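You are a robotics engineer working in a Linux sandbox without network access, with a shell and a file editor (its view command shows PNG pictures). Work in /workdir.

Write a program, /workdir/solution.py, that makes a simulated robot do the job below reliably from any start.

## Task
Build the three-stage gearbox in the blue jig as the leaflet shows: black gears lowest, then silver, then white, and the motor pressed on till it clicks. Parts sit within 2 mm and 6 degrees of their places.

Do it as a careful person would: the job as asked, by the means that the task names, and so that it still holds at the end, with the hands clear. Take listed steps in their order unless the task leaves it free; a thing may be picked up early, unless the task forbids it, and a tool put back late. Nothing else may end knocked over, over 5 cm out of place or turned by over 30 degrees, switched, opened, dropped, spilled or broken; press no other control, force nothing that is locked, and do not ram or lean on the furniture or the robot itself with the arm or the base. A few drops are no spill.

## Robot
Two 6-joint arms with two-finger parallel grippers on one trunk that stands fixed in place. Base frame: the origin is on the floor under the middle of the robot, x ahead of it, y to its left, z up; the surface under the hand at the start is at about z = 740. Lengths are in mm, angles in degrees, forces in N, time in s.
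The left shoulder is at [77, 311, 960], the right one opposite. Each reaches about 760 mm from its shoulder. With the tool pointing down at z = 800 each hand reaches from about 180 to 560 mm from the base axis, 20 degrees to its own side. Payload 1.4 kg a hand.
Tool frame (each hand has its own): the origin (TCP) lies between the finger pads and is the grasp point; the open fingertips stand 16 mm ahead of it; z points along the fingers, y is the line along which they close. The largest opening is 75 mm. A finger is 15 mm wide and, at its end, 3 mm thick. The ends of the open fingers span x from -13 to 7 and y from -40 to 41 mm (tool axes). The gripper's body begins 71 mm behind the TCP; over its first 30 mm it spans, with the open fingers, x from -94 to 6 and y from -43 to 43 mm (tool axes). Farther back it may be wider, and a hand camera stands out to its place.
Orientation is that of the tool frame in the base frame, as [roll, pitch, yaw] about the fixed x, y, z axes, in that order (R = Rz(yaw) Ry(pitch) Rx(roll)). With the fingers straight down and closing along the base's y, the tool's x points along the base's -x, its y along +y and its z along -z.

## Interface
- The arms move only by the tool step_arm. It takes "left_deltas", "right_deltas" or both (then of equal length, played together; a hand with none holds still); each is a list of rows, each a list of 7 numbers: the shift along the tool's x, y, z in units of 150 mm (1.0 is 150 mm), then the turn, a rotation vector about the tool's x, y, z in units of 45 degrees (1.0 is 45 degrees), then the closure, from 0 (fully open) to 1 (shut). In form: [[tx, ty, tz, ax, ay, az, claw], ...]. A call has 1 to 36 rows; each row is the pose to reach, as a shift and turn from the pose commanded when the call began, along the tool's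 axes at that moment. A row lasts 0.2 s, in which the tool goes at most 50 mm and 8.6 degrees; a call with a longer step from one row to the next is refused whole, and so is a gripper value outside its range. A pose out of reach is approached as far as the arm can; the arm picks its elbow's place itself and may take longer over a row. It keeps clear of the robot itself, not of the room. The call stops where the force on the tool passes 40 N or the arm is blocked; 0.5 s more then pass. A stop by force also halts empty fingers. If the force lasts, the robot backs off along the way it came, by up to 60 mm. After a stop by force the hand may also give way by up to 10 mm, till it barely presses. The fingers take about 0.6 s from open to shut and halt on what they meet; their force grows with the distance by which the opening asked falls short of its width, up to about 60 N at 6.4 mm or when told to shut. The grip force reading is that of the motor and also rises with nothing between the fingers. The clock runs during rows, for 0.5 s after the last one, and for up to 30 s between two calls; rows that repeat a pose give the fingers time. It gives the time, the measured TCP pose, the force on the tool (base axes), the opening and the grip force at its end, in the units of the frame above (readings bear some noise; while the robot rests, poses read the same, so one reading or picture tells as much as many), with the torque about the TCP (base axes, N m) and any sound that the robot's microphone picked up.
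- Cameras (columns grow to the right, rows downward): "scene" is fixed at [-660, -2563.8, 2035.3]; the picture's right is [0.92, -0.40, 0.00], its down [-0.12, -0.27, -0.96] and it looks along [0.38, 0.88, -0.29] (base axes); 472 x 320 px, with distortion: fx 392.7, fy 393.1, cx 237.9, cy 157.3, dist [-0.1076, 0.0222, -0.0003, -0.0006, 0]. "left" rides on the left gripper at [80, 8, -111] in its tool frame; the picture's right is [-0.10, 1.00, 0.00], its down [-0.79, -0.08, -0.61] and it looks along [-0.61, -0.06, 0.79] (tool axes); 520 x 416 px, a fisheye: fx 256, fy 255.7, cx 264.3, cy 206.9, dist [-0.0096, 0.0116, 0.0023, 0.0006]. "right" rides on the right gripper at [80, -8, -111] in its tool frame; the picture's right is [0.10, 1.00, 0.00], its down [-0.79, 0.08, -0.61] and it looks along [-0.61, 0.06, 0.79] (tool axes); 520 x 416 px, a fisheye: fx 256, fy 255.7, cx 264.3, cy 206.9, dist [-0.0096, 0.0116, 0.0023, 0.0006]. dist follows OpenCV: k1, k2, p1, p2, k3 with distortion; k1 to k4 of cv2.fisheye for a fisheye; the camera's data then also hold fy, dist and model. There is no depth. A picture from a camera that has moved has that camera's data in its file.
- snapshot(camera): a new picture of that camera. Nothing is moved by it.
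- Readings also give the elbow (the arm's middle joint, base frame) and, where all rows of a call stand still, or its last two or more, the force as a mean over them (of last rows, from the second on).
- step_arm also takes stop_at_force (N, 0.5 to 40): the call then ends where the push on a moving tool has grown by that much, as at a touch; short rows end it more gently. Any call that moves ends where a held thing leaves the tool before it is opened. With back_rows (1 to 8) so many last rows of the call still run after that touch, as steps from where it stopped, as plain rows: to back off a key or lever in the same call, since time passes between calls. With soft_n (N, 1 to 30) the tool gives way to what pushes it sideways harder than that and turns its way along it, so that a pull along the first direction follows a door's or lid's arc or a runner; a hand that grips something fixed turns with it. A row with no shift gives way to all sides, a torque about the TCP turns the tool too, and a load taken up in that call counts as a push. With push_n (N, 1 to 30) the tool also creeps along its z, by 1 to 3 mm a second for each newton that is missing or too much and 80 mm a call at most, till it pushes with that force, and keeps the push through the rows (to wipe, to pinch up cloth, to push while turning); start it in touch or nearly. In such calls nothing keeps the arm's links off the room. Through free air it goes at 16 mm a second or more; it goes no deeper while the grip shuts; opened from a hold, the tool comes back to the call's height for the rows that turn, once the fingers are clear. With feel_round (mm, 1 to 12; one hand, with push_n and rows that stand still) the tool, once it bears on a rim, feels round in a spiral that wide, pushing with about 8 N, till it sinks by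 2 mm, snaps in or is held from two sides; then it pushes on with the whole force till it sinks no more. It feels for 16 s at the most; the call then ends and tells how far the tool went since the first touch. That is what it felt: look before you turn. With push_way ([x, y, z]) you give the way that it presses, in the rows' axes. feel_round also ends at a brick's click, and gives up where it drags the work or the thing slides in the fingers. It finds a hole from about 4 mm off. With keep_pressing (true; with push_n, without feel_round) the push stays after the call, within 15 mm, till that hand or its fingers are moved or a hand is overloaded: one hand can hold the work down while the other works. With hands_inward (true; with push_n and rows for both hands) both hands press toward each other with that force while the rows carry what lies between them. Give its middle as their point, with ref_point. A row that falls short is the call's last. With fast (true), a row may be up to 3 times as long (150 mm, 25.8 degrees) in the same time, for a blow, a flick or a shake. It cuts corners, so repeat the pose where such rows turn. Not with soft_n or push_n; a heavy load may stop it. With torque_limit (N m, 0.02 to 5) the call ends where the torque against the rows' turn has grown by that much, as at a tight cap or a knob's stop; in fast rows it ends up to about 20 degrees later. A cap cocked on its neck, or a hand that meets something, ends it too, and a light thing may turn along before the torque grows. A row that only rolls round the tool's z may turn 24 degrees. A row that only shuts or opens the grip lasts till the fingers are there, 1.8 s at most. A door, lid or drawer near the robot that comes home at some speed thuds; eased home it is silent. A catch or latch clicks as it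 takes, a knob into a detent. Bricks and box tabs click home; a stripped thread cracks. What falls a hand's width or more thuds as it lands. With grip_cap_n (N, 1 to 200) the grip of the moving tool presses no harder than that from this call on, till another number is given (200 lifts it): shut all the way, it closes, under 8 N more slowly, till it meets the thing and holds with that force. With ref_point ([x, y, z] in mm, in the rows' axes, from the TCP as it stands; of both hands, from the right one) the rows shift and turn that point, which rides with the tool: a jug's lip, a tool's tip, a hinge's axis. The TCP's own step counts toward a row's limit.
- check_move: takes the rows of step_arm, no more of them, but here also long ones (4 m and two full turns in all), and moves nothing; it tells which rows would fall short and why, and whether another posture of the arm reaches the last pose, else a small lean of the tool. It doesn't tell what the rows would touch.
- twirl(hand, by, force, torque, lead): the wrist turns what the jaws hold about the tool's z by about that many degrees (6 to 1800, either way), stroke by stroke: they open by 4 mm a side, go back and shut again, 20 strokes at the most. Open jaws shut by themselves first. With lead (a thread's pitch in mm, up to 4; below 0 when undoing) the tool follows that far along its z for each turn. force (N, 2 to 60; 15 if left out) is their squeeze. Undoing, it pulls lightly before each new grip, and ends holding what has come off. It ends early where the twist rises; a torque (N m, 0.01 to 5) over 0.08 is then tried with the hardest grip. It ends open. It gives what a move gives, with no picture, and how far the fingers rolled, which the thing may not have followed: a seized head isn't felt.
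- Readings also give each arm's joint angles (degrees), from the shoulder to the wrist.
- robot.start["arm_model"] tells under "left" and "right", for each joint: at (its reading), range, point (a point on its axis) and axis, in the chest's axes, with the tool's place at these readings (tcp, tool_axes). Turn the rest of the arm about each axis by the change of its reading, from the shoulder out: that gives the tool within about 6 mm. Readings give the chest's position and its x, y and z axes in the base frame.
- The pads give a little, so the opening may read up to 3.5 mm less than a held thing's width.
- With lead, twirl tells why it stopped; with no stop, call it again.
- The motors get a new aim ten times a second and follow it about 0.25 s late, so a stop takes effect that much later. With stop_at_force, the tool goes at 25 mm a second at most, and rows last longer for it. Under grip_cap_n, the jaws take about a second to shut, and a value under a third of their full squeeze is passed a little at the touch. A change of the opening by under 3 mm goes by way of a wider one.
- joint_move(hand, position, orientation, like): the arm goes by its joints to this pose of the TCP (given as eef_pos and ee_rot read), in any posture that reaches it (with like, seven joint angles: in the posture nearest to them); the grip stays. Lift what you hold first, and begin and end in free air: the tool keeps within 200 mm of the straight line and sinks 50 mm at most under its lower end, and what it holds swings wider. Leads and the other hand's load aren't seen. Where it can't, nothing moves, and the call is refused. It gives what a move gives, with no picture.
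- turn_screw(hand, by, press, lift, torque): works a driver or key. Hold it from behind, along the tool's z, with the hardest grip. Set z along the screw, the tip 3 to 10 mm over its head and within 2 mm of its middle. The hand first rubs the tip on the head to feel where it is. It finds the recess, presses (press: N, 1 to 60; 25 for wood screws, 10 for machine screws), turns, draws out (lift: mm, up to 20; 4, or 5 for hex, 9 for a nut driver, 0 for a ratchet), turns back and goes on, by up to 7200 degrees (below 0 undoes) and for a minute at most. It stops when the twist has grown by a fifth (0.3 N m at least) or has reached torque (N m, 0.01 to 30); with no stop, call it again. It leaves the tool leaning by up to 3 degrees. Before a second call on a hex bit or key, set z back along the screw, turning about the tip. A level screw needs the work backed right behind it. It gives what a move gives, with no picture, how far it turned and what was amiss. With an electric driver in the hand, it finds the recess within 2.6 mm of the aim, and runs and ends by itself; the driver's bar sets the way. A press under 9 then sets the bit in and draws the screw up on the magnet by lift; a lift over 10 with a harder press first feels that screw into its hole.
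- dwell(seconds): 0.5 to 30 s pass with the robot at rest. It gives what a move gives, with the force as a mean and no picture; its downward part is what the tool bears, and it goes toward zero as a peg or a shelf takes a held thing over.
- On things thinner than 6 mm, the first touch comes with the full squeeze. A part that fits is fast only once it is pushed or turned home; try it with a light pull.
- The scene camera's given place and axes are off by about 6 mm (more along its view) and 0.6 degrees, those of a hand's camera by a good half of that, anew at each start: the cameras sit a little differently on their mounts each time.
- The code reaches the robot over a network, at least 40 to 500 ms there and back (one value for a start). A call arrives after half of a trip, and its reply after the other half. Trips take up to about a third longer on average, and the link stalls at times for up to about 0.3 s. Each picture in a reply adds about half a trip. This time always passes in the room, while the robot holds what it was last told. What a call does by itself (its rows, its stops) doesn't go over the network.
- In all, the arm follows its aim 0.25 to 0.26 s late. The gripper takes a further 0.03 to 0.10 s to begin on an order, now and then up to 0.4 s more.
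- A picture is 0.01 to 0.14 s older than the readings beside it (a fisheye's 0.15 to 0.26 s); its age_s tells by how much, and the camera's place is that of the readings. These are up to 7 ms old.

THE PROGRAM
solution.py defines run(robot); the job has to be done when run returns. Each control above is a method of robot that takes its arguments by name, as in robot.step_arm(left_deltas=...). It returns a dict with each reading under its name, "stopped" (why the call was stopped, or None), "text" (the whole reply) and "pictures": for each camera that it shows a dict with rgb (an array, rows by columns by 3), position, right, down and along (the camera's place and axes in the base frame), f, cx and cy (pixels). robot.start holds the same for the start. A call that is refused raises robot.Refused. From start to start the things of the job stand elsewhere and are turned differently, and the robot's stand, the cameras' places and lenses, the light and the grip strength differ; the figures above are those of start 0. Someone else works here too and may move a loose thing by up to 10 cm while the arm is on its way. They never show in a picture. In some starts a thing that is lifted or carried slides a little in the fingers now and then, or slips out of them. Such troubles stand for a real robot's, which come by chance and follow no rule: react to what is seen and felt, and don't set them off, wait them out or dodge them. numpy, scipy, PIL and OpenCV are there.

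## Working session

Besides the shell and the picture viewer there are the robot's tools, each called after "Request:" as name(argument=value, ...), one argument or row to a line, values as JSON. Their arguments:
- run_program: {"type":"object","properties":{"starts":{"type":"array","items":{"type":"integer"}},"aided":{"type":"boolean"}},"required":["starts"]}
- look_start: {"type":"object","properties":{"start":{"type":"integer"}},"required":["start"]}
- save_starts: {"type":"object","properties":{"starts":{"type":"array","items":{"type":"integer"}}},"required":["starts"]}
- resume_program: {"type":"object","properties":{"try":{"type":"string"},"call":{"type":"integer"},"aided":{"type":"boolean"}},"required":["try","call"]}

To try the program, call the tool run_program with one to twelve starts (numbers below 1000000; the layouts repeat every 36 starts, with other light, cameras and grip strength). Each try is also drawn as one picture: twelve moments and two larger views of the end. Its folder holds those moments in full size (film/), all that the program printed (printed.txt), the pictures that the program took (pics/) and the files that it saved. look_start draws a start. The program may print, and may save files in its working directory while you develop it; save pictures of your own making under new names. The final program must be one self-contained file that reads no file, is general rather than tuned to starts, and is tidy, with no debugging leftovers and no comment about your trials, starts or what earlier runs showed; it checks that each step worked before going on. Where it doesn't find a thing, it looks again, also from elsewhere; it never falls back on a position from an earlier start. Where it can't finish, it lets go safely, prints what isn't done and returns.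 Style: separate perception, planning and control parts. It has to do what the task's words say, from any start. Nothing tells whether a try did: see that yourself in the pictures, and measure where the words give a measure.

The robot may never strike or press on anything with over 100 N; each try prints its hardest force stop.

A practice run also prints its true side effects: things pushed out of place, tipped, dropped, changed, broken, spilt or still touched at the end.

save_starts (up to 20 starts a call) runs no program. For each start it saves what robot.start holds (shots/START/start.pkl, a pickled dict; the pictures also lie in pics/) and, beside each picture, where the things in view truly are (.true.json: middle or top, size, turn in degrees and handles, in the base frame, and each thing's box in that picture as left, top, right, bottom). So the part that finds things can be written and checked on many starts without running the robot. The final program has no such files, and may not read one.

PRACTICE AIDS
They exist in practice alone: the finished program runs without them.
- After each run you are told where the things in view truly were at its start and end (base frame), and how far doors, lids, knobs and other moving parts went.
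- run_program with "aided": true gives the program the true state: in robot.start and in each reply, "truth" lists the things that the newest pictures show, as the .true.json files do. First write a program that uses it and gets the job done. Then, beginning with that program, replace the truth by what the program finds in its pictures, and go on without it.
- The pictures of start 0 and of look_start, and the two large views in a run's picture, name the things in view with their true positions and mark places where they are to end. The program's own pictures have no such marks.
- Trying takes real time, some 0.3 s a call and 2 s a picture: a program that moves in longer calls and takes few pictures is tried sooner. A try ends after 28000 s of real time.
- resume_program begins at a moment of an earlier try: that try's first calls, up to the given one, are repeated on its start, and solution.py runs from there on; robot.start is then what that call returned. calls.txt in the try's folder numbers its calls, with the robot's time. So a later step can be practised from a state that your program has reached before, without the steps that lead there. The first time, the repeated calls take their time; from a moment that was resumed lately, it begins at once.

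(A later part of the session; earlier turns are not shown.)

```bash
cd /workdir; cat src/25_search.py; cat src/11_things.py
```

```text
def attitudes(kind, tilts):
    """The ways in which a kind of thing can stand upright or at some tilts, as rotations."""
    upright = [turn('z', yaw) for yaw in kind.yaws(15 if kind.period == 180 else 360)]
    return upright + [turn('z', way) @ turn('y', tilt) @ turn('z', yaw) for tilt in tilts
                      for way in range(90, 270 if tilt == 90 else 450, 30) for yaw in kind.yaws(45 if kind.period == 180 else 360)]


@dataclass(eq=False)
class Guess:
    """A thing that may lie in a picture, its gain in all pictures, and its gain for each pixel."""
    thing: Thing
    sight: Sight
    gain: float = 0.0
    density: float = 0.0
    rivals: list = None

    @property
    def upright(self):
        return tilt_of(self.thing.pose) < 5


class Finder:
    """Finds things in pictures by trying their shapes on the colours that nothing else explains."""
    LEAST_DENSITY, SURE_SUPPORT, TILT_DOUBT = 0.7, 0.62, 0.9
    ANY_TILT = range(15, 91, 15)

    def __init__(self, bench, pictures):
        self.bench, self.sights = bench, [Sight(picture) for picture in pictures]
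        bench.table.widen(np.vstack([sight.mat_points() for sight in self.sights]))
        for sight in self.sights:
            sight.keep_within(bench.table)
        loose = bench.loose_parts()
        for thing in bench.things:
            if thing not in loose:
                self.explain(thing)
        for part in loose:
            if self.gone(part):
                bench.forget(part)
        for part in bench.loose_parts():
            self.explain(part)

    def explain(self, thing):
        for sight in self.sights:
            sight.explain(thing)

    def gone(self, part):
        """Whether a part is missing from a place that is in plain view."""
        gain = covered = 0
        for sight in self.sights:
            picture = sight.picture
            if length(part.middle() - picture.eye) < 300 and picture.shows(apply(part.pose, part.kind.shape.rims), 5).all():
                match = sight.match(part, int(8 / picture.pixel_size(part.middle())))
                gain, covered = gain + match[0], covered + match[1]
        return covered > 60 and gain < 0.1 * covered

    def rested(self, kind, attitude, picture, pixel):
        """A thing that rests in an attitude with its middle at a pixel."""
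        middle = apply(attitude, kind.shape.middle)
        above = middle[2] - apply(attitude, kind.shape.rims)[:, 2].min()
        point = picture.at_height(pixel, TABLE + 3 + above)
        point = picture.at_height(pixel, self.bench.floor(point) + above)
        return Thing(kind, shift(*(point - middle)) @ attitude)

    def guesses(self, kinds):
        """Lays each kind upright on each patch, and keeps one guess of a kind for each place."""
        materials = {piece.material for kind in kinds for piece in kind.shape.pieces} - {'mirror'}
        options = []
        for sight in self.sights:
            for pixel, area, span in sight.blobs(materials):
                scale = sight.picture.pixel_size(sight.picture.at_height(pixel, TABLE + 15))
                for kind in kinds:
                    if area * scale ** 2 > 0.7 * min(kind.shape.radius, 45) ** 2:
                        gain, covered, middle = sight.match(self.rested(kind, np.eye(4), sight.picture, pixel), span // 2 + 2)
                        if gain > 0.1 * covered > 0:
                            options.append(Guess(self.rested(kind, np.eye(4), sight.picture, middle), sight, gain))
        kept = []
        for guess in sorted(options, key=lambda option: -option.gain):
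            thing = guess.thing
            if not any(other.thing.kind is thing.kind and length(other.thing.middle() - thing.middle()) < 10 for other in kept):
                kept.append(guess)
        return kept

    def weigh(self, guess):
        gain, covered = np.sum([sight.match(guess.thing, 2)[:2] for sight in self.sights], 0)
        guess.gain, guess.density = gain, gain / (covered + 10)

    def try_attitudes(self, guess, choices):
        """The guess in the attitude that fits best, with the next best ones as its rivals."""
        kind, picture = guess.thing.kind, guess.sight.picture
        pixel = picture.project(guess.thing.middle())
        slack = int(0.3 * kind.shape.radius / picture.pixel_size(guess.thing.middle())) + 1
        options = []
        for attitude in choices:
            gain, _, middle = guess.sight.match(self.rested(kind, attitude, picture, pixel), slack)
            options.append(Guess(self.rested(kind, attitude, picture, middle), guess.sight, gain))
        options.sort(key=lambda option: -option.gain)
        options = [o for o in options if o.upright][:2] + [o for o in options if not o.upright][:4]
        for option in options:
            self.weigh(option)
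            option.rivals = options
        return max(options, key=lambda option: option.gain * (1 if option.upright else self.TILT_DOUBT))

    def find(self, kinds):
        """Adds the things of those kinds that are seen and not yet known, the surest first. Returns their guesses."""
        kinds = [kind for kind in kinds if self.bench.lacks(kind)]
        guesses, found = self.guesses(kinds) if kinds else [], []
        for guess in guesses:
            self.weigh(guess)
        while guesses:
            guess = max(guesses, key=lambda option: option.gain)
            guesses.remove(guess)
            kind = guess.thing.kind
            if not self.bench.lacks(kind) or not self.bench.fits_in(guess.thing) or self.bench.doubts(guess.thing):
                continue
            if not guess.rivals:
                guesses.append(self.try_attitudes(guess, attitudes(kind, self.bench.tilts(kind))))
            elif guess.density > self.LEAST_DENSITY and (kind is not PLANET or self.outlined(guess)):
                self.adopt(guess.thing, Bench.UPRIGHT if guess.upright else Bench.ASKEW)
                found.append(guess)
                for other in guesses:
                    if length(other.thing.middle() - guess.thing.middle()) < 100:
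                        self.weigh(other)
        return found

    def outlined(self, guess):
        """Whether a guess has sharp edges, which a shadow lacks."""
        prior, others = np.diag([1.5, 1.5, 1, 1, 1, 1]) ** 2, self.bench.hiders(guess.sight.picture, guess.thing)
        return any(fit_edges(guess.sight.picture, rival.thing, prior, others).support > 0.6 for rival in guess.rivals)

    def adopt(self, thing, spread):
        thing.shade = np.median(np.concatenate([sight.shades(thing) for sight in self.sights] + [[0]]))
        self.bench.add(thing, self.bench.footing(thing, spread))
        self.explain(thing)

    def find_parts(self):
        return self.find(LARGE_PARTS) + self.find(SMALL_PARTS)

    def find_near(self, former):
        """Adds the part that lies close to where one was, if there is one. Its edges decide how it
        lies, though for a round part they tell that only from above."""
        kind, point, sight, picture = former.kind, former.middle(), self.sights[0], self.sights[0].picture
        thing = self.rested(kind, np.eye(4), picture, picture.project(point))
        pixel = sight.match(thing, int(18 / picture.pixel_size(point)))[2]
        rounds, options = [(attitudes(kind, self.bench.tilts(kind)), Bench.TILTED)], []
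        if kind.period:
            rounds.append((attitudes(kind, self.ANY_TILT), Bench.ASKEW))
        elif (picture.eye - point)[2] < 0.9 * length(picture.eye - point):
            rounds = [([turn('z', heading(former.pose[:3, 2])) @ turn('y', 90) if former.toppled() else np.eye(4)], Bench.TILTED)]
        for choices, spread in rounds:
            guess = self.try_attitudes(Guess(self.rested(kind, np.eye(4), picture, pixel), sight), choices)
            if guess.density > self.LEAST_DENSITY and not any(option[0] > self.SURE_SUPPORT for option in options):
                options += [self.sharpen(variant, Bench.UPRIGHT if rival.upright else spread)
                            for rival in guess.rivals if rival.gain > 0.8 * guess.gain for variant in self.on_each_floor(rival)]
        if options:
            _, part, spread = max(options, key=lambda option: option[0])
            if self.bench.fits_in(part):
                self.adopt(part, spread)
                if self.bench.observe(picture, part).good:
                    return part
                self.bench.forget(part)
        return None

    def on_each_floor(self, guess):
        """The guess, moved along its line of sight onto each level of floor that is near."""
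        thing, middle = guess.thing, guess.thing.middle()
        ray, foot = middle - guess.sight.picture.eye, apply(thing.pose, thing.kind.shape.rims)[:, 2].min()
        for floor in sorted(self.bench.floors(middle, 25 if guess.upright else 0), key=lambda floor: abs(floor - foot)):
            yield replace(guess, thing=Thing(thing.kind, shift(*ray * (floor - foot) / ray[2]) @ thing.pose))

    def sharpen(self, guess, spread):
        """Turns a guess's ears or pins onto the picture. Returns how well its edges fit, the part and the spread."""
        bench, picture = self.bench, guess.sight.picture
        part = bench.add(guess.thing, bench.footing(guess.thing, spread))
        fit = bench.fit(picture, part)
        if part.kind.period:
            found = Thing(part.kind, fit.pose)
            yaw = pin_yaw(picture, found) if part.kind.period == 120 else ear_yaw(picture, found, bench.hiders(picture, part))
            part.place = fit.pose @ turn('z', yaw)
            fit = bench.fit(picture, part)
        bench.forget(part)
        rests = abs(apply(fit.pose, part.kind.shape.rims)[:, 2].min() - bench.floor(part.middle())) < 7
        return fit.support * (1 if guess.upright else self.TILT_DOUBT * rests * (tilt_of(fit.pose) > 6)), part, spread

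    def find_flat(self, kind, material, half_sizes, yaws, offset=0.0):
        """Finds a large thing by the rectangle of its colour on the table, offset along its x."""
        cell, low = 5, np.array([100, -900])
        grid = np.dstack([*np.mgrid[low[0]:1100:cell, low[1]:900:cell], np.full((1000 // cell, 1800 // cell), TABLE + 3)])
        total, weight = np.zeros(grid.shape[:2]), np.full(grid.shape[:2], 0.3)
        for sight in self.sights:
            pixels = np.float32(sight.picture.project(grid))
            total += cv2.remap(sight.gain(material) / Sight.MOST_GAIN, pixels, None, cv2.INTER_NEAREST)
            weight += cv2.remap(np.float32(sight.open), pixels, None, cv2.INTER_NEAREST)
        reach = int(length(half_sizes) / cell) + 8
        around = np.dstack(np.mgrid[-reach:reach + 1, -reach:reach + 1]) * cell
        options = []
        for yaw in yaws:
            beyond = (abs(around @ turn('z', yaw)[:2, :2]) - half_sizes).max(2)
            pattern = np.float32(np.where(beyond < 0, 1, -1) * (abs(beyond) < 24))
            scores = cv2.filter2D(np.float32(total / weight), -1, pattern, borderType=cv2.BORDER_CONSTANT) / abs(pattern).sum()
            options.append((scores.max(), yaw, low + cell * np.array(np.unravel_index(scores.argmax(), scores.shape))))
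        score, yaw, point = max(options, key=lambda option: option[0])
        if score > 0.2:
            thing = self.bench.add(Thing(kind, shift(*point, TABLE) @ turn('z', yaw) @ shift(-offset)), [5, 5, .3, .03, .03, 2])
            for sight in sorted(self.sights, key=lambda sight: length(sight.picture.eye - thing.middle()))[:3]:
                if kind is not LEAFLET:
                    self.bench.observe(sight.picture, thing)
            self.explain(thing)

    def find_fixtures(self, jig):
        """Finds what stands about besides the parts. The kit plate lies square to the jig."""
        yaw = heading(jig.pose[:3, 0])
        for kind, *description in ((KIT_PLATE, 'cream', (137, 101), yaw + np.arange(-4, 5, 2)),
                                   (TRAY, 'blue', (100, 80), range(0, 180, 3)),
                                   (LEAFLET, 'paper', (70, 210), range(-30, 31, 2), -26)):
            if self.bench.lacks(kind):
                self.find_flat(kind, *description)


EAR, PIN_CIRCLE, PIN_LENGTH, DOWEL_LENGTH = 34.0, 16.0, 9.5, 5.5
PIN_ANGLES = (0.0, 120.0, 240.0)
ALL_FAINT = ('top', 'foot', 'mouth', 'floor', 'flank')


def ears(material, bottom, top, dowel='steel', faint=()):
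    """The two ears of a housing part, along x, with their dowels."""
    pieces = [Tube(material, 0, 6.1, bottom, top, x, faint=faint) for x in (-EAR, EAR)]
    return pieces + [Tube(dowel, 0, 2, top, top + DOWEL_LENGTH, x, faint=ALL_FAINT) for x in (-EAR, EAR) if dowel]


def pinned_disc(top):
    """The disc of the spindle or a carrier, with its three pins."""
    pins = [Tube('steel', 0, 1.8, top, top + PIN_LENGTH - 1, *turn('z', a)[:2, 0] * PIN_CIRCLE, faint=('foot',))
            for a in PIN_ANGLES]
    return [Tube('steel', 0, 21.4, top - 4.5, top, faint=('foot', 'flank')), *pins]


@dataclass(eq=False)
class Kind:
    """A sort of thing.

    Its shape repeats every period degrees about its axis (0: it is round). It is gripped where
    it is width wide, with the fingertips down to grip_height, give or take grip_slack. Besides
    upright, it can rest at the given tilts.
    """
    name: str
    shape: Solid
    period: float
    count: int = 1
    width: float = 0.0
    grip_height: float = 0.0
    grip_slack: float = 0.0
    mass: float = 0.0
    tilts: tuple = ()

    def yaws(self, step):
        return np.arange(0, self.period or 1, step)


def ring(colour, inner, outer, height, dowel, mass):
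    shape = Solid(Tube(colour, inner, outer, 0, height, faint=('crease',)), *ears(colour, 0, height, dowel, ('crease',)))
    return Kind(f'{colour} ring', shape, 180, 1, 58, 4.5, 3, mass)


JIG = Kind('jig', Solid(Tube('blue', 21.25, 28.7, 9.1, 47.7, faint=('floor',)), *ears('blue', 9.1, 47.7),
                        Box('grey', 62.3, 48.5, 0, 9.1, faint=('foot',))), 180)
KIT_PLATE = Kind('kit plate', Solid(
    Box('cream', 137.5, 101.2, 0, 6, faint=('foot',)),
    Tube('white', 5.4, 11, 6, 35.6, -87, 48.6, ('foot', 'floor', 'flank')),
    Tube('white', 8.9, 17.3, 6, 14, 61, -50.8, ('foot', 'floor', 'flank')),
    Tube('white', 16, 20, 6, 11, -61, -51.5, ALL_FAINT),
    *[Tube('white', 8, 12, 6, 9, x, 48, ALL_FAINT) for x in (0, 87)],
    *[Tube('steel', 0, 5, 6, 7.5, x, y, ALL_FAINT) for x in (-131.5, 131.5) for y in (-95.3, 95.3)]), 360)
TRAY = Kind('tray', Solid(Box('blue', 100, 80, 0, 4, faint=ALL_FAINT),
                          *[Box('blue', 1.5, 80, 4, 12, x, 0, ('foot',)) for x in (-98.5, 98.5)],
                          *[Box('blue', 100, 1.5, 4, 12, 0, y, ('foot',)) for y in (-78.5, 78.5)]), 180)
LEAFLET = Kind('leaflet', Solid(*[Box('paper', 96 - 9 * k, 212, 0, 34 * k + 34, 9 * k, 0, ALL_FAINT) for k in range(8)]), 360)

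STAND = Kind('robot stand', Solid(Box('dark', 168, 450, 0, 862)), 360)

COVER = Kind('cover', Solid(Tube('silver', 13, 28.8, 26.2, 33.5, faint=('crease', 'mouth', 'floor')),
                            Tube('silver', 13, 18, 16, 26.2, faint=ALL_FAINT),
                            Tube('silver', 6, 14.8, 0, 25.5, faint=('top', 'mouth', 'floor')),
                            *ears('silver', 26.2, 33.5, faint=('crease',))), 180, 1, 58, 26, 2.2, 0.08, (15, 62))
BEARING = Kind('bearing', Solid(Tube('silver', 10.15, 12.6, 6.6, 7.4, faint=('foot', 'mouth', 'floor', 'flank')),
                                Tube('red', 6.9, 10.15, 6.6, 7.4, faint=('foot', 'floor', 'flank')),
                                Tube('silver', 4.95, 6.9, 6.6, 7.4, faint=('top', 'foot', 'floor', 'flank')),
                                Tube('mirror', 4.95, 12.6, 0, 6.6, faint=ALL_FAINT)), 0, 1, 26, 3.6, 1.2, 0.02)
SPINDLE = Kind('spindle', Solid(*pinned_disc(50.5), Tube('mirror', 0, 4.9, 0, 46, faint=('top', 'foot'))),
               120, 1, 43, 41, 2.3, 0.09, (70,))
CARRIER = Kind('carrier', Solid(*pinned_disc(14.2), Tube('mirror', 0, 7.8, 0, 9.7, faint=ALL_FAINT)),
               120, 2, 43, 6.8, 1.6, 0.075, (31,))
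MOTOR = Kind('motor', Solid(Tube('dark', 0, 28.8, 10, 16.8, faint=('crease',)),
                            Tube('steel', 0, 18.7, 16.8, 23.4, faint=('top', 'foot')),
                            Tube('olive', 0, 18.9, 23.4, 55, faint=('foot',)),
                            Tube('steel', 0, 18.2, 55, 66, faint=('top', 'foot')),
                            Tube('dark', 0, 18.2, 66, 74, faint=('crease',)),
                            Tube('steel', 0, 6, 74, 77.1, faint=('foot', 'flank')),
                            Tube('mirror', 0, 7.8, 0, 10, faint=ALL_FAINT),
                            *ears('dark', 10, 16.8, None, ('crease',))), 180, 1, 38, 29, 4, 0.23, (25, 100))
PLANET = Kind('planet', Solid(Tube('gear', 2.5, 8.2, 0, 9.4, faint=('crease', 'floor'))), 0, 9, 15, 1.5, 2.5, 0.01, (90,))
RINGS = [ring('black', 23.1, 28.7, 17.3, 'steel', 0.14), ring('silver', 23.35, 29, 14.8, 'steel', 0.12),
         ring('white', 23.25, 28.9, 15.3, 'white', 0.02)]
LARGE_PARTS, SMALL_PARTS = [COVER, SPINDLE, CARRIER, MOTOR, *RINGS], [BEARING, PLANET]
PARTS = LARGE_PARTS + SMALL_PARTS


@dataclass(eq=False)
class Thing:
    """Something on the bench or in a hand. Its place is in the base frame, or in the tool
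    frame of the arm whose Sensor is its holder. Its shade is its log brightness."""
    kind: Kind
    place: np.ndarray
    holder: object = None
    shade: float = 0.0
    inspected: bool = False
    fitted: bool = False

    @property
    def pose(self):
        return self.holder.present_tool() @ self.place if self.holder else self.place

    def middle(self):
        return apply(self.pose, self.kind.shape.middle)

    def highest(self):
        return apply(self.pose, self.kind.shape.rims)[:, 2].max()

    def toppled(self):
        return tilt_of(self.pose) > 45

    def correct(self, twist):
        self.place = nudged(self.place, twist)

    def terms(self, point):
        """Its twist about a point with the errors that the Belief holds, as (member, Jacobian) pairs."""
        own, holder = carried(point - self.pose[:3, 3]), self.holder
        if not holder:
            return [(self, own)]
        return [(self, own @ turned(holder.present_tool())), (holder, holder.tool_jacobian(holder.q, holder.play, point))]


class Gripper:
    """The shape of a hand in its tool frame."""
    TIP, WIDEST = 16.0, 75.0
    CORNER = np.array([5.5, 0, TIP])

    @classmethod
    def lowest(cls, tool):
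        """The lowest point between the fingertips."""
        return min(apply(tool, [cls.CORNER, (-2.5, 0, cls.TIP)]), key=lambda point: point[2])

    @classmethod
    def hides(cls, eye, rays, opening, margin=1.5):
        """How far along each ray from the hand's own camera the hand is met; infinite for a miss."""
        bodies = [box_planes((-97, -85, -200), (7, 85, -68))]
        for side in (-1, 1):
            bodies.append(np.array([[1, 0, 0, 7], [0, 0, 1, cls.TIP], [-.64, 0, .77, 14.2], [0, 0, -1, 70],
                                    [0, -side, 0, -opening / 2], [0, .93 * side, .37, .93 * (opening / 2 + 2) + 5.9]]))
        hits = [clip_rays(planes + (0, 0, 0, margin), eye, rays) for planes in bodies]
        return np.min([np.where(enter < leave, enter, np.inf) for enter, leave in hits], 0)


class Fingertips:
    """The outline of the ends of the wide open fingers, as their own camera sees them."""
    radius, middle = Gripper.WIDEST / 2, Gripper.CORNER

    def outline(self, eye, step):
        lines = [((0, 3.3, -2), (0, .18, -1), 11), ((-11, 0, -.8), (-.36, 0, -.4), 11), ((0, 1, 0), (0, .2, 0), 6)]
        points = np.vstack([np.add(start, np.outer(np.arange(count), way)) for start, way, count in lines])
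        points += Gripper.CORNER + (0, self.radius, 0)
        tangents = np.vstack([np.tile(way, (count, 1)) for _, way, count in lines])
        return np.vstack([points, points * (1, -1, 1)]), np.vstack([tangents, tangents * (1, -1, 1)])
```

```bash
cd /workdir; cat src/22_edges.py; cat src/20_picture.py
```

```text
EDGE_BIAS = 0.15


def visible_edges(picture, thing, others):
    """Points on a thing's edges that the picture shows: their pixels, their normals there, and
    how far each moves along its normal with a twist of the thing. No edge shows against a thing of the same kind."""
    shape = thing.kind.shape
    step = max(1.8 * picture.pixel_size(thing.pose[:3, 3]), shape.radius / 40)
    points, tangents = shape.outline(apply(inverse(thing.pose), picture.eye), step)
    points, tangents = apply(thing.pose, points), tangents @ thing.pose[:3, :3].T
    seen = picture.shows(points)
    if others:
        alike = np.array([False] + [other.kind is thing.kind for other in others])
        hits = np.array([picture.cast(other, points - picture.eye, -1 if same else 0.3)[0] for other, same in zip([thing, *others], alike)])
        seen &= (hits.min(0) > 1) & ~alike[hits.argmin(0)]
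    points, tangents = points[seen], tangents[seen]
    pixels = picture.project(points)
    slopes = picture.project(points[:, None] + 0.1 * np.eye(3)) - pixels[:, None]
    along = np.einsum('ni,nij->nj', tangents, slopes)
    normals = along[:, ::-1] * (1, -1) / (length(along)[:, None] + 1e-9)
    motion = np.einsum('nij,nj->ni', slopes, normals) * 10
    return pixels, normals, np.c_[motion, np.cross(points - thing.pose[:3, 3], motion) * RAD]


def nearest_edges(picture, pixels, normals, spread):
    """The offset along each normal of the best edge within about spread pixels, and its strength."""
    offsets = np.arange(-2.5 * spread - 2, 2.5 * spread + 2.01, 0.5)
    line = pixels[:, None] + offsets[:, None] * normals[:, None]
    beside = normals[:, None, ::-1] * (1, -1)
    profile = sum(cv2.remap(picture.contrast, (line + k * beside).astype(np.float32), None, cv2.INTER_CUBIC,
                            borderMode=cv2.BORDER_REPLICATE) for k in (-1, 0, 1))
    slope = length(profile[:, 4:] - profile[:, :-4]) / 6
    before, middle, after = slope[:, :-2], slope[:, 1:-1], slope[:, 2:]
    score = middle * ((middle >= before) & (middle > after)) * np.exp(-0.5 * (offsets[3:-3] / spread) ** 2)
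    best = np.arange(len(pixels)), score.argmax(1)
    fraction = (before[best] - after[best]) / (2 * (before[best] - 2 * middle[best] + after[best]) - 1e-9)
    return offsets[3:-3][best[1]] + 0.5 * np.clip(fraction, -1, 1), middle[best] * (score[best] > 0)


def coarse_twist(picture, thing, others, prior):
    """The likely twist that shifts the thing's outline onto the picture's strongest edges."""
    middle = apply(thing.pose, thing.kind.shape.middle)
    slopes = (picture.project(middle + np.eye(3)) - picture.project(middle)).T @ carried(middle - thing.pose[:3, 3])[:3]
    spread = slopes @ prior @ slopes.T + np.eye(2)
    reach = int(min(3 * np.sqrt(spread.diagonal().max()), 40))
    pixels, normals, _ = visible_edges(picture, thing, others)
    if reach < 5 or len(pixels) < 8:
        return np.zeros(6)
    every = len(pixels) // 150 + 1
    pixels, normals = pixels[::every], normals[::every].astype(np.float32)
    shifts = np.mgrid[-reach:reach + 1, -reach:reach + 1].reshape(2, -1).T
    where = (pixels + shifts[:, None]).astype(np.float32)
    smooth = cv2.GaussianBlur(picture.contrast, (0, 0), 0.8)
    slope = sum(cv2.remap(cv2.Sobel(smooth, -1, 1 - k, k), where, None, cv2.INTER_NEAREST) * normals[:, k, None] for k in (0, 1))
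    score = np.sqrt(np.minimum(length(slope), 100)).mean(1) * (1 - 0.012 * (shifts @ inverse(spread) * shifts).sum(1))
    return prior @ slopes.T @ inverse(spread) @ shifts[score.argmax()]


@dataclass
class Fit:
    """What a picture tells of a thing's twist, relative to the camera, from its expected pose.
    Its support is the share of the count points on its outline that lie on edges."""
    LEAST_SUPPORT = 0.45
    pose: np.ndarray
    measured: np.ndarray = None
    noise: np.ndarray = None
    support: float = 0.0
    count: int = 0
    surprise: float = np.inf

    @property
    def good(self):
        return self.support > self.LEAST_SUPPORT and self.surprise < 40

    def surprise_under(self, prior):
        return self.measured @ np.linalg.solve(prior + self.noise, self.measured)


def fit_edges(picture, thing, prior, others=()):
    """Fits a thing's outline to a picture; prior is the covariance of its twist."""
    twist = coarse_twist(picture, thing, others, prior)
    prior_weight = inverse(prior)
    for spread in (3, 2, 1.5, 1.2, 1, 1):
        pixels, normals, jacobian = visible_edges(picture, Thing(thing.kind, nudged(thing.pose, twist)), others)
        if len(pixels) < 12:
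            return Fit(thing.pose)
        spread = min(spread, 1 + 2 * np.sqrt((jacobian @ prior * jacobian).sum(1).mean()))
        offsets, strength = nearest_edges(picture, pixels, normals, spread)
        wanted = offsets + jacobian @ twist
        for _ in range(3):
            miss = wanted - jacobian @ twist
            weight = np.minimum(strength / 6, 1) / (1 + (miss / (0.45 * spread)) ** 2) / 0.6 ** 2
            information, pull = jacobian.T * weight @ jacobian, jacobian.T * weight @ wanted
            twist = np.linalg.solve(information + prior_weight, pull)
    pose, radius = nudged(thing.pose, twist), thing.kind.shape.radius
    ray = apply(pose, thing.kind.shape.middle) - picture.eye
    bias = np.diag([.12 ** 2] * 3 + [max(8 / radius, 400 / radius ** 2) ** 2] * 3)
    bias[:3, :3] += np.outer(ray, ray) * (EDGE_BIAS / radius) ** 2
    noise = inverse(information + 1e-5 * np.eye(6))
    measured = noise @ (pull + 1e-5 * twist)
    fit = Fit(pose, measured, noise + bias, np.mean((abs(miss) < 0.8) * np.minimum(strength / 3, 1)), len(pixels))
    fit.surprise = fit.surprise_under(prior)
    return fit


def ear_yaw(picture, thing, others):
    """The turn about its axis that lays a housing part's ears on the picture's edges."""
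    def support(yaw):
        pixels, normals, jacobian = visible_edges(picture, Thing(thing.kind, thing.pose @ turn('z', yaw)), others)
        ear = abs(jacobian[:, 3:] @ thing.pose[:3, 2]) > 1e-3
        if not ear.any():
            return 0
        offsets, strength = nearest_edges(picture, pixels[ear], normals[ear], 1.2)
        return np.sum(np.exp(-(offsets / 1.5) ** 2) * np.sqrt(np.minimum(strength / 8, 1)) - 0.4)

    return max(range(-90, 90, 3), key=support)


def pin_yaw(picture, disc):
    """The turn about its axis that lays a disc's three pins on the picture's small spots."""
    level = np.log(picture.rgb.mean(2) + 15)
    size = int(3.2 / picture.pixel_size(disc.middle())) * 2 + 3
    spots = cv2.morphologyEx(level, cv2.MORPH_TOPHAT, cv2.getStructuringElement(cv2.MORPH_ELLIPSE, (size, size)))
    spots += cv2.morphologyEx(level, cv2.MORPH_BLACKHAT, cv2.getStructuringElement(cv2.MORPH_ELLIPSE, (size, size)))
    heights = disc.kind.shape.height - np.array([0, 1, 2, 4, 6])
    yaws = np.arange(-60, 300, 3)
    points = np.einsum('aij,hj->ahi', (disc.pose @ turn('z', yaws))[:, :3], np.array([(PIN_CIRCLE, 0, z, 1) for z in heights]))
    strength = cv2.remap(cv2.GaussianBlur(spots, (0, 0), 0.7), np.float32(picture.project(points)), None, cv2.INTER_LINEAR)
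    return yaws[np.sqrt(strength).mean(1).reshape(3, -1).sum(0).argmax()]


# ================================================================ perception

class Picture:
    """A picture of a hand camera, with the state of its arm."""

    def __init__(self, data, sensor, opening):
        self.rgb = data['rgb']
        self.focal = np.array([data['f'], data['fy']])
        self.centre = np.array([data['cx'], data['cy']])
        self.lens = np.r_[np.array(data['dist'])[3::-1], 1]
        self.sensor, self.q, self.play, self.opening = sensor, sensor.q, sensor.play, opening
        red, green, blue = cv2.split(np.float32(self.rgb))
        self.contrast = np.dstack([green - (red + blue) / 2, 0.6 * (blue - red), 0.117 * (red + green + blue)])
        self.place()

    @staticmethod
    def stated_pose(data):
        pose = shift(*data['position'])
        u, _, v = np.linalg.svd(np.array([data['right'], data['down'], data['along']]).T)
        pose[:3, :3] = u @ v
        return pose

    def place(self):
        """Takes the camera's pose from the arm's present calibration."""
        self.tool = self.sensor.tool(self.q, self.play)
        self.pose = self.tool @ self.sensor.true_mount()
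        self.eye = self.pose[:3, 3]

    def project(self, points):
        local = (points - self.eye) @ self.pose[:3, :3]
        radius = length(local[..., :2]) + 1e-9
        angle = np.arctan2(radius, local[..., 2])
        return self.centre + self.focal * local[..., :2] * (angle * np.polyval(self.lens, angle ** 2) / radius)[..., None]

    def rays(self, pixels):
        flat = (pixels - self.centre) / self.focal
        angle = radius = length(flat) + 1e-9
        for _ in range(4):
            angle = radius / np.polyval(self.lens, angle ** 2)
        return np.concatenate([flat * (np.sin(angle) / radius)[..., None], np.cos(angle)[..., None]], -1) @ self.pose[:3, :3].T

    def at_height(self, pixels, z):
        """The points at a height that the pixels show."""
        rays = self.rays(pixels)
        return self.eye + rays * ((z - self.eye[2]) / np.minimum(rays[..., 2], -1e-3))[..., None]

    def shows(self, points, margin=1.5):
        """Whether points lie in the picture and are not hidden by the hand."""
        pixels = self.project(points)
        inside = ((pixels > 3) & (pixels < np.array(self.rgb.shape[1::-1]) - 4)).all(1) & (length(pixels - self.centre) < 270)
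        to_tool = inverse(self.tool)
        eye = apply(to_tool, self.eye)
        return inside & (Gripper.hides(eye, apply(to_tool, points) - eye, self.opening, margin) > 1)

    def cast(self, thing, rays, shrink=0.0):
        """How far along each ray a thing is met, and on which of its pieces."""
        return thing.kind.shape.cast(apply(inverse(thing.pose), self.eye), rays @ thing.pose[:3, :3], shrink)

    def pixel_size(self, point):
        return length(point - self.eye) / self.focal[0]
```

```bash
cd /workdir; cat dev/tr.py; cat dev/fin.py; cat dev/tt.py; ls runs | tail -12; ls dev
```

```text
import sys, time
RESUME = None
CAP = 2300
T = dict(robot=None, out=open('trace.txt', 'w'), n=0)
KN = {'gear cover': COVER, 'ball bearing': BEARING, 'output spindle': SPINDLE, 'planet carrier': CARRIER, 'geared motor': MOTOR, 'gear tray': TRAY, 'leaflet': LEAFLET, **{k.name + ' gear': k for k in RINGS}, **{c + ' planet gear': PLANET for c in PLANET_SHADES}}
def say(*a): print('%4d' % (T['robot'].base + len(T['robot'].log)), *a, file=T['out'], flush=True)
def hook(cls, name):
    def deco(g):
        f = getattr(cls, name); setattr(cls, name, lambda *a, **k: g(f, *a, **k))
    return deco
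def truth_of(t):
    rep = next((l[2] for l in T['robot'].log[::-1] if l[0] == 'snapshot'), {})
    c = [u for u in rep.get('truth') or [] if KN.get(u['name']) is t.kind]
    if not c: return ''
    u = min(c, key=lambda u: length(t.middle() - u['centre']))
    return 'TRUE %s %s z%.0f yaw %.0f tilt %.0f' % (u['name'][:2], u['centre'][:2], u['foot_top_z'][0], u['yaw'], u['tilt'])
def pose_of(p): return '%s yaw %.1f tilt %.1f' % (p[:3, 3].round(1), heading(p[:3, 0]), tilt_of(p))
@hook(Arm, 'call')
def _(f, a, c, **k):
    r = f(a, c, **k)
    if r.get('heard'): say('  HEARD', r['heard'])
    if r.get('clock', 0) > CAP: raise TimeoutError('clock cap')
    return r
@hook(Arm, 'picture')
def _(f, a):
    p = f(a); r = T['robot']; p.note = dict(tag=sys._getframe(2).f_code.co_name, arm=a.name, call=len(r.log) - 1, play=a.play.copy(), opening=a.opening, values=a.sensor.values.copy(), things=[], fits=[], known=[(t.kind.name, t.pose.copy(), bool(t.holder), t.fitted) for t in T['bench'].things])
    if p.note['tag'] == 'look_at_stack' or sys._getframe(3).f_code.co_name == 'has_gone_home': p.note['tag'] = sys._getframe(3).f_code.co_name
    r.notes.append(p.note); return p
@hook(Bench, 'observe')
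def _(f, b, p, t):
    fit = f(b, p, t); ok = fit.good
    p.note['things'].append((t.kind.name, t.pose.copy())); p.note['values'] = p.sensor.values.copy(); p.note['fits'].append((fit.support, fit.surprise))
    if p.note['tag'] != 'pictures' or not ok: say('     see', p.note['tag'], t.kind.name, '%.2f/%.0f' % (fit.support, fit.surprise), '' if ok else 'BAD', *([pose_of(t.pose), truth_of(t)] if t.holder or not t.fitted and t.kind in PARTS or t.kind.period == 120 else []))
    return fit
@hook(Bench, 'fit')
def _(f, b, p, t, *a): fit = f(b, p, t, *a); T['fits'] = T.get('fits', [])[-1:] + [fit]; return fit
@hook(Bench, 'allow_slide')
def _(f, b, t, d): T['slid'] = d > 1; f(b, t, d)
@hook(Bench, 'follow_grip')
def _(f, b, p, t):
    before = t.pose; f(b, p, t); h, s = T['fits']; p.note['things'].append((t.kind.name, t.pose.copy())); p.note['values'] = p.sensor.values.copy(); p.note['fits'].append((h.support, h.surprise))
    say('     held', t.kind.name, '%.2f/%.0f %.2f' % (h.support, h.surprise, s.support), 'SLID' if T['slid'] else '', difference(t.pose, before).round(1), pose_of(t.pose), truth_of(t))
@hook(Bench, 'misplacement')
def _(f, b, p, t):
    fit, s = f(b, p, t); say('   SEAT', t.kind.name, '%.2f/%.1f' % (fit.support, s), difference(fit.pose, t.pose), pose_of(t.pose), truth_of(t)); p.note['things'].append((t.kind.name, fit.pose.copy())); p.note['fits'].append((fit.support, s))
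    return fit, s
@hook(Bench, 'touch_floor')
def _(f, b, t, s): say('    floor %.1f' % (Gripper.lowest(s.present_tool())[2] - t.pose[2, 3])); f(b, t, s)
@hook(Bench, 'take')
def _(f, b, t, s): say('    take %s tips %.1f' % (t.kind.name, Gripper.lowest(s.present_tool())[2] - t.pose[2, 3])); f(b, t, s)
@hook(Arm, 'settle')
def _(f, a, goal, point, *r, **k):
    n = len(T['robot'].log); e0 = a.error(goal, point); e = f(a, goal, point, *r, **k); say('     settle %.2f in %d' % (e, len(T['robot'].log) - n), e0, a.error(goal, point)); return e
def state():
    s = T['fitter']; return (s.arm.error(s.tool_over(T['seat'], 0), s.tip()) if s.holding and T.get('seat') else s.arm.tool()[:3, 3])
@hook(Arm, 'dip')
def _(f, a, point, depth, **k): z = a.tool()[2, 3]; f(a, point, depth, **k); say('    dip %.1f -> %.1f' % (depth, z - a.tool()[2, 3]), '' if k else state(), 'lack %.2f' % a.dip_lack)
@hook(Arm, 'press')
def _(f, a, point, force, **k):
    try: f(a, point, force, **k)
    finally: say('    press', force, state(), a.clicked)
@hook(Arm, 'grip')
def _(f, a, opening): s = state(); f(a, opening); say('    grip %.1f -> %.1f' % (opening, a.opening), s)
@hook(Arm, 'send')
def _(f, a, *r, **k):
    try: f(a, *r, **k)
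    except Setback: say('  STOP', a.q, a.reply['text'].split('chest axes')[1][60:400], '|', a.reply['text'].split('clock')[0][:300]); raise
@hook(Planner, 'plan')
def _(f, s, part, goal, *r):
    p = f(s, part, goal, *r); say('  plan', part.kind.name, '%.2f' % part.shade, pose_of(part.pose), p.arm.name, 'pitch %.0f cost %.1f' % (180 - tilt_of(part.pose @ p.grasp), p.cost), '' if p.relay is None else 'RELAY ' + pose_of(p.relay), '' if p.stroke is None else 'RAKE'); return p
@hook(Fitter, 'inspect')
def _(f, s):
    part = s.part; r = f(s)
    if not r: say('  GONE', part.kind.name, part.middle(), truth_of(part))
    return r
@hook(Fitter, 'hover')
def _(f, s, seat, entry, *r): T['seat'] = seat; say('   hover', entry, *r, 'q', s.arm.q.round()); f(s, seat, entry, *r)
@hook(Fitter, 'recover')
def _(f, s, *r, **k): say(' RECOVER', k, s.holding); f(s, *r, **k)
_print = print
def print(*a, **k):
    if 'file' not in k and T['robot']: say(' PRINT', *a)
    _print(*a, **k)
@hook(Scout, 'look_everywhere')
def _(f, s, *r): say(' SURVEY'); f(s, *r)
@hook(Fitter, 'fit')
def _(f, s, seat):
    n = s.seats.index(seat); T['fitter'], T['seat'] = s, None
    r = T['robot']; r.checkpoint(n, s); say('== STEP', n, seat.name, 'clock %.0f cpu %.0f' % (s.scout.arms[0].reply['clock'], time.process_time()), [k.name for k in PARTS if s.bench.lacks(k)])
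    return f(s, seat)
@hook(Bench, '__init__')
def _(f, b): f(b); T['bench'] = b
@hook(Scout, 'explore')
def _(f, s):
    j = f(s); say('jig', pose_of(j.pose)); return j
_plain = run
def run(robot):
    T['robot'] = robot
    if not RESUME: return _plain(robot)
    s = robot.restore(*RESUME); T['bench'] = s.bench; s.build(); s.withdraw()
"""fin.py RUN...: last true place of each thing near the jig (from aided truth)"""
import sys,pickle,numpy as np
for run in sys.argv[1:]:
    st,log,notes=pickle.load(open(f'/workdir/runs/{run}/rec.pkl','rb')); jig=None; last={}; n=0
    for i,l in enumerate(log):
        if l[0]!='snapshot' or not isinstance(l[2],dict): continue
        T=l[2].get('truth') or []
        for u in T:
            if u['name']=='gear cover' and abs(u['foot_top_z'][0]-762)<1.5: jig=np.round(np.array(u['centre'][:2])/25)*25
        if jig is None: continue
        for u in T:
            d=np.array(u['centre'][:2])-jig; z=u['foot_top_z'][0]
            if np.hypot(*d)<25 and z<838:
                pl='planet gear' in u['name']; a=np.degrees(np.arctan2(d[1],d[0])); k=int(round(a/120))%3 if pl else (z>812 if 'carrier' in u['name'] else 0)
                if pl: d=d-16*np.array([np.cos(k*2.0944),np.sin(k*2.0944)])
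                last[(u['name'],int(k))]=(z,d,u['yaw'],u['tilt'],i)
    print(run,jig); row=[]
    for (nm,k),(z,d,yaw,tilt,i) in sorted(last.items(),key=lambda e:e[1][0]):
        per=120 if 'carrier' in nm or 'spindle' in nm else 180
        y='' if 'planet gear' in nm or 'bearing' in nm else ' y%+.0f'%((yaw+90+per/2)%per-per/2)
        row.append('%s z%.0f(%+.0f,%+.0f)%s%s'%(''.join(w[:2] for w in nm.split()[:2]),z,*d,y,' t%.0f'%tilt if tilt>1 else ''))
    print('  ','; '.join(row))
import pickle,sys
st,log,notes=pickle.load(open(f'/workdir/runs/{sys.argv[1]}/rec.pkl','rb')); last={}
for i,l in enumerate(log):
    if l[0]=='snapshot':
        for t in l[2].get('truth') or []:
            if any(k in t['name'] for k in sys.argv[2].split(',')):
                v=(tuple(t['centre']),t['yaw'],t['tilt']); o=last.get(t['name'])
                if not o or max(abs(a-b) for a,b in zip(v[0],o[0]))>1.5 or abs(v[1]-o[1])>2: print(i+1,t['name'],v); last[t['name']]=v
c024_start1
c024_start14
c024_start20
c024_start4
c025_start0
c025_start1
c025_start14
c025_start18
c025_start20
c025_start3
c025_start4
c025_start7
a2.py
a3.py
arm.py
b1.py
b2.pkl
b2.py
base.py
benches.pkl
build.py
c1.py
c10.py
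c11.py
c12.py
c2.py
c3.py
c4.py
c5.py
c6.py
c7.py
c8.py
c9.py
cal0.pkl
cal1.pkl
cal36.pkl
cal37.pkl
calibs.pkl
cam.py
close.pkl
colours.pkl
d1.py
d2.py
d3.py
d4.py
d5.py
drop.py
e1.py
e2.py
e3.py
e4.py
e4b.py
e5.py
e6.py
e7.py
e8.py
e9.py
ed.py
edge.py
f1.py
f2.py
f3.py
f4.py
fin.py
fingers.pkl
fingers2.pkl
g1.py
g2.py
g3.py
g4.py
g5.py
g6.py
gfit.py
h1.py
h2.py
held.pkl
i1.py
i2.py
i3.py
k1.py
k1_026_start0.pkl
k1_026_start17.pkl
k2.py
k3.py
k4.py
k5.py
k6.py
k7.py
k8.py
k9.py
kin.py
l1.py
layouts.pkl
lib.py
lint.py
m1.py
m2.py
m3.py
m4.py
mounts.pkl
n1.py
n2.py
n20.pkl
n3.pkl
n3.py
n4.py
n5.py
n6.py
obs_011_start0.pkl
obs_011_start1.pkl
obs_011_start5.pkl
obs_012_start10.pkl
obs_012_start14.pkl
obs_012_start16.pkl
obs_012_start17.pkl
obs_012_start18.pkl
obs_012_start2.pkl
obs_012_start20.pkl
obs_012_start22.pkl
obs_012_start3.pkl
obs_012_start4.pkl
obs_012_start7.pkl
p1.py
p2.py
p3.py
plot.py
pu.py
r1.py
r10.py
r2.pkl
r2.py
r3.pkl
r3.py
r4.py
r5.py
r6.py
r7.py
r8.py
r9.py
rec.py
s1.py
s2.py
sh.py
sheet.py
shp.py
src_before7
src_before8
src_before9
t1.py
t10.py
t2.py
t3.py
t4.py
t5.py
t6.py
t7.py
t8.py
t9.py
tr.py
truth.py
tt.py
up.py
v1.py
v2.py
v3.py
v4.py
v5.py
v6.py
v7.py
x1.py
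x2.py
y.py
```

```bash
cd /workdir/dev; ls ../runs | grep 031; python3 fin.py $(ls ../runs | grep '^031_start\(73\|74\|88\|90\|94\)'); awk '/== STEP 16/,/== STEP 17/' ../runs/031_start73/trace.txt | cut -c1-200
```

```text
031_start73
031_start74
031_start77
031_start83
031_start88
031_start89
031_start90
031_start94
031_start73 [ 425. -150.]
   ousp z753(+0,+0) y-2; geco z762(+0,+0) y+0; babe z791(+0,-1); blri z796(-1,+0) y+0; blpl z804(+0,+0); blpl z804(+0,+1); blpl z804(-0,+1); plca z805(+0,+0) y+0; siri z814(-1,+1) y+0; sipl z819(+0,+0); sipl z819(+0,+0); sipl z819(-0,-0); plca z820(-1,+1) y-5; whri z829(-1,+0) y+0; whpl z834(-1,-1); whpl z834(+0,+1); whpl z834(-2,+2)
031_start74 [ 475. -100.]
   ousp z753(+0,+0) y+1; geco z762(+0,+0) y+0; babe z791(+0,+0); blri z796(+0,+0) y+0; blpl z804(+0,+0); blpl z804(+0,-1); blpl z804(-0,-1); plca z805(+0,-1) y-1; siri z814(-1,+0) y+0; sipl z819(+0,-2); sipl z819(+0,+0); sipl z819(-0,-1); plca z820(-1,+0) y-8; whri z829(-1,+0) y+1; whpl z834(-2,-2); whpl z834(+1,+1); whpl z834(-3,+2)
031_start88 [475.  50.]
   ousp z753(+0,+0) y+0; geco z762(+0,+0) y+0; babe z791(+0,+0); blri z796(+0,-1) y+0; blpl z804(+0,+0); blpl z804(+0,+0); blpl z804(-0,-0); plca z805(-1,+0) y-1; siri z814(-1,-1) y+0; sipl z819(+0,+0); sipl z819(-1,+0); sipl z819(-1,-0); plca z820(+1,-1) y+2; whpl z834(+0,+0); whpl z834(+0,-2); whpl z834(+1,-1)
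031_start90 [ 525. -100.]
   ousp z753(+0,-1) y-3; geco z762(+0,-1) y+0; babe z791(+0,+0); blri z796(+0,-1) y+0; blpl z804(+0,-2); blpl z804(+1,-1); blpl z804(-1,-0); plca z805(+1,+0) y-3; siri z814(+0,-1) y+1; sipl z819(+0,-1); sipl z819(+1,+1); sipl z819(-1,+1); plca z820(+1,+0) y-5; whri z829(+0,-1) y+1; whpl z834(+1,-1); whpl z834(+3,+1); whpl z834(+1,+1)
031_start94 [475.  50.]
   ousp z753(+0,+0) y+3; geco z762(+0,+0) y+0; babe z791(+0,+0); blri z796(-1,+0) y+0; blpl z804(+0,+1); blpl z804(-1,+0); blpl z804(-0,-0); plca z805(+0,+1) y+0; siri z814(-1,-1) y+0; sipl z819(+0,+0); sipl z819(+0,+1); sipl z819(-0,+1); plca z820(+0,+0) y+1; whri z829(-1,-1) y+0; whpl z834(+0,+0); whpl z834(+0,-1); whpl z834(+1,-0)
 579 == STEP 16 white planet 3 clock 1042 cpu 62 []
 579   plan planet 1.30 [ 449.6 -502.7  740. ] yaw 0.0 tilt 0.0 right pitch 8 cost 0.5  
 582      see inspect planet 0.80/1  [ 451.1 -501.2  740. ] yaw 0.0 tilt 0.0 TRUE wh [452.0, -502.0] z740 yaw -58 tilt 0
 582   plan planet 1.22 [ 451.1 -501.2  740. ] yaw 0.0 tilt 0.0 right pitch 8 cost 0.5  
 583      settle 0.64 in 0 [-0.87  0.24 -0.65 -0.07  0.04  0.22] [-0.87  0.24 -0.65 -0.07  0.04  0.22]
 585      see pick planet 0.67/3  [ 450.9 -501.6  740.1] yaw 0.0 tilt 0.0 TRUE wh [452.0, -502.0] z740 yaw -58 tilt 0
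 585      settle 0.86 in 0 [-0.66 -0.54 -1.28 -0.11 -0.08  0.26] [-0.66 -0.54 -1.28 -0.11 -0.08  0.26]
 586     dip 15.1 -> 12.5 [ 450.52 -500.81  756.32] lack 0.01
 587     dip 7.0 -> 0.3 [ 450.47 -500.54  756.05] lack 0.01
 587     floor -0.6
 588     grip 8.5 -> 13.8 [ 450.54 -500.59  756.34]
 588     take planet tips -0.2
 592      see insert jig 0.93/6 
 592      see insert silver ring 0.85/2 
 592      see insert planet 0.00/inf BAD
 592      see insert planet 0.75/2 
 592      see insert carrier 0.87/4  [ 425.9 -150.9  819.7] yaw -1.7 tilt 0.0 TRUE pl [425.0, -150.0] z820 yaw -91 tilt 0
 592      held planet 0.74/1 0.79  [ 0.3  0.2  0.1  0.1 -0.1  0. ] [ 417.1 -161.4  854.8] yaw -121.2 tilt 0.1 TRUE wh [416.0, -160.0] z854 yaw 12 tilt 0
 592    hover 9.5 [0. 0.] q [ 23.  28.  80.  62.  -2. -14.]
 594      settle 0.55 in 1 [-0.92 -0.15  0.05 -0.13  0.12  0.02] [ 0.04 -0.54  0.01  0.27  0.16  3.04]
 596      see hover jig 0.94/0 
 596      see hover silver ring 0.79/2 
 596      see hover planet 1.00/0 
 596      see hover planet 0.83/1 
 596      see hover carrier 0.83/2  [ 425.8 -150.9  819.7] yaw -2.0 tilt 0.1 TRUE pl [425.0, -150.0] z820 yaw -91 tilt 0
 596      held planet 0.63/1 0.74  [-0.1 -0.  -0.1  0.1 -0.1  0. ] [ 418.8 -163.5  847.6] yaw -124.8 tilt 0.8 TRUE wh [417.0, -163.0] z847 yaw 8 tilt 0
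 598      settle 0.31 in 2 [-0.22 -0.47  0.15  0.22  0.26  2.79] [-0.19  0.18  0.05  0.44  0.31  5.53]
 599     dip 8.9 -> 8.4 [ 0.32 -0.14 -5.04  0.69 -0.04  5.42] lack 0.01
 600     dip 4.0 -> 3.9 [ 1.68  0.14 -1.1   0.96 -0.65  5.4 ] lack 0.01
 601      settle 0.58 in 1 [ 2.53 -0.39  1.76  0.98 -0.69  7.17] [ 0.45  0.02  1.74  1.   -0.29  5.65]
 602     grip 23.0 -> 22.5 [ 416.74 -165.73  851.83]
 605      see has_gone_home jig 0.93/1 
 605      see has_gone_home silver ring 0.77/2 
 605      see has_gone_home planet 0.74/3 
 605      see has_gone_home planet 0.51/1 
 605      see has_gone_home carrier 0.79/3  [ 425.3 -151.2  819.7] yaw -5.5 tilt 0.1 TRUE pl [423.0, -150.0] z820 yaw -96 tilt 0
 605      see has_gone_home planet 0.57/8 
 605    SEAT planet 0.81/0.5 [-2.74 -1.78  4.35  1.07  1.65 -0.02] [ 414.8 -163.5  834.1] yaw -126.7 tilt 0.0 TRUE wh [413.0, -162.0] z834 yaw 3 tilt 0
 605 == STEP 17 white ring clock 1092 cpu 64 []
```

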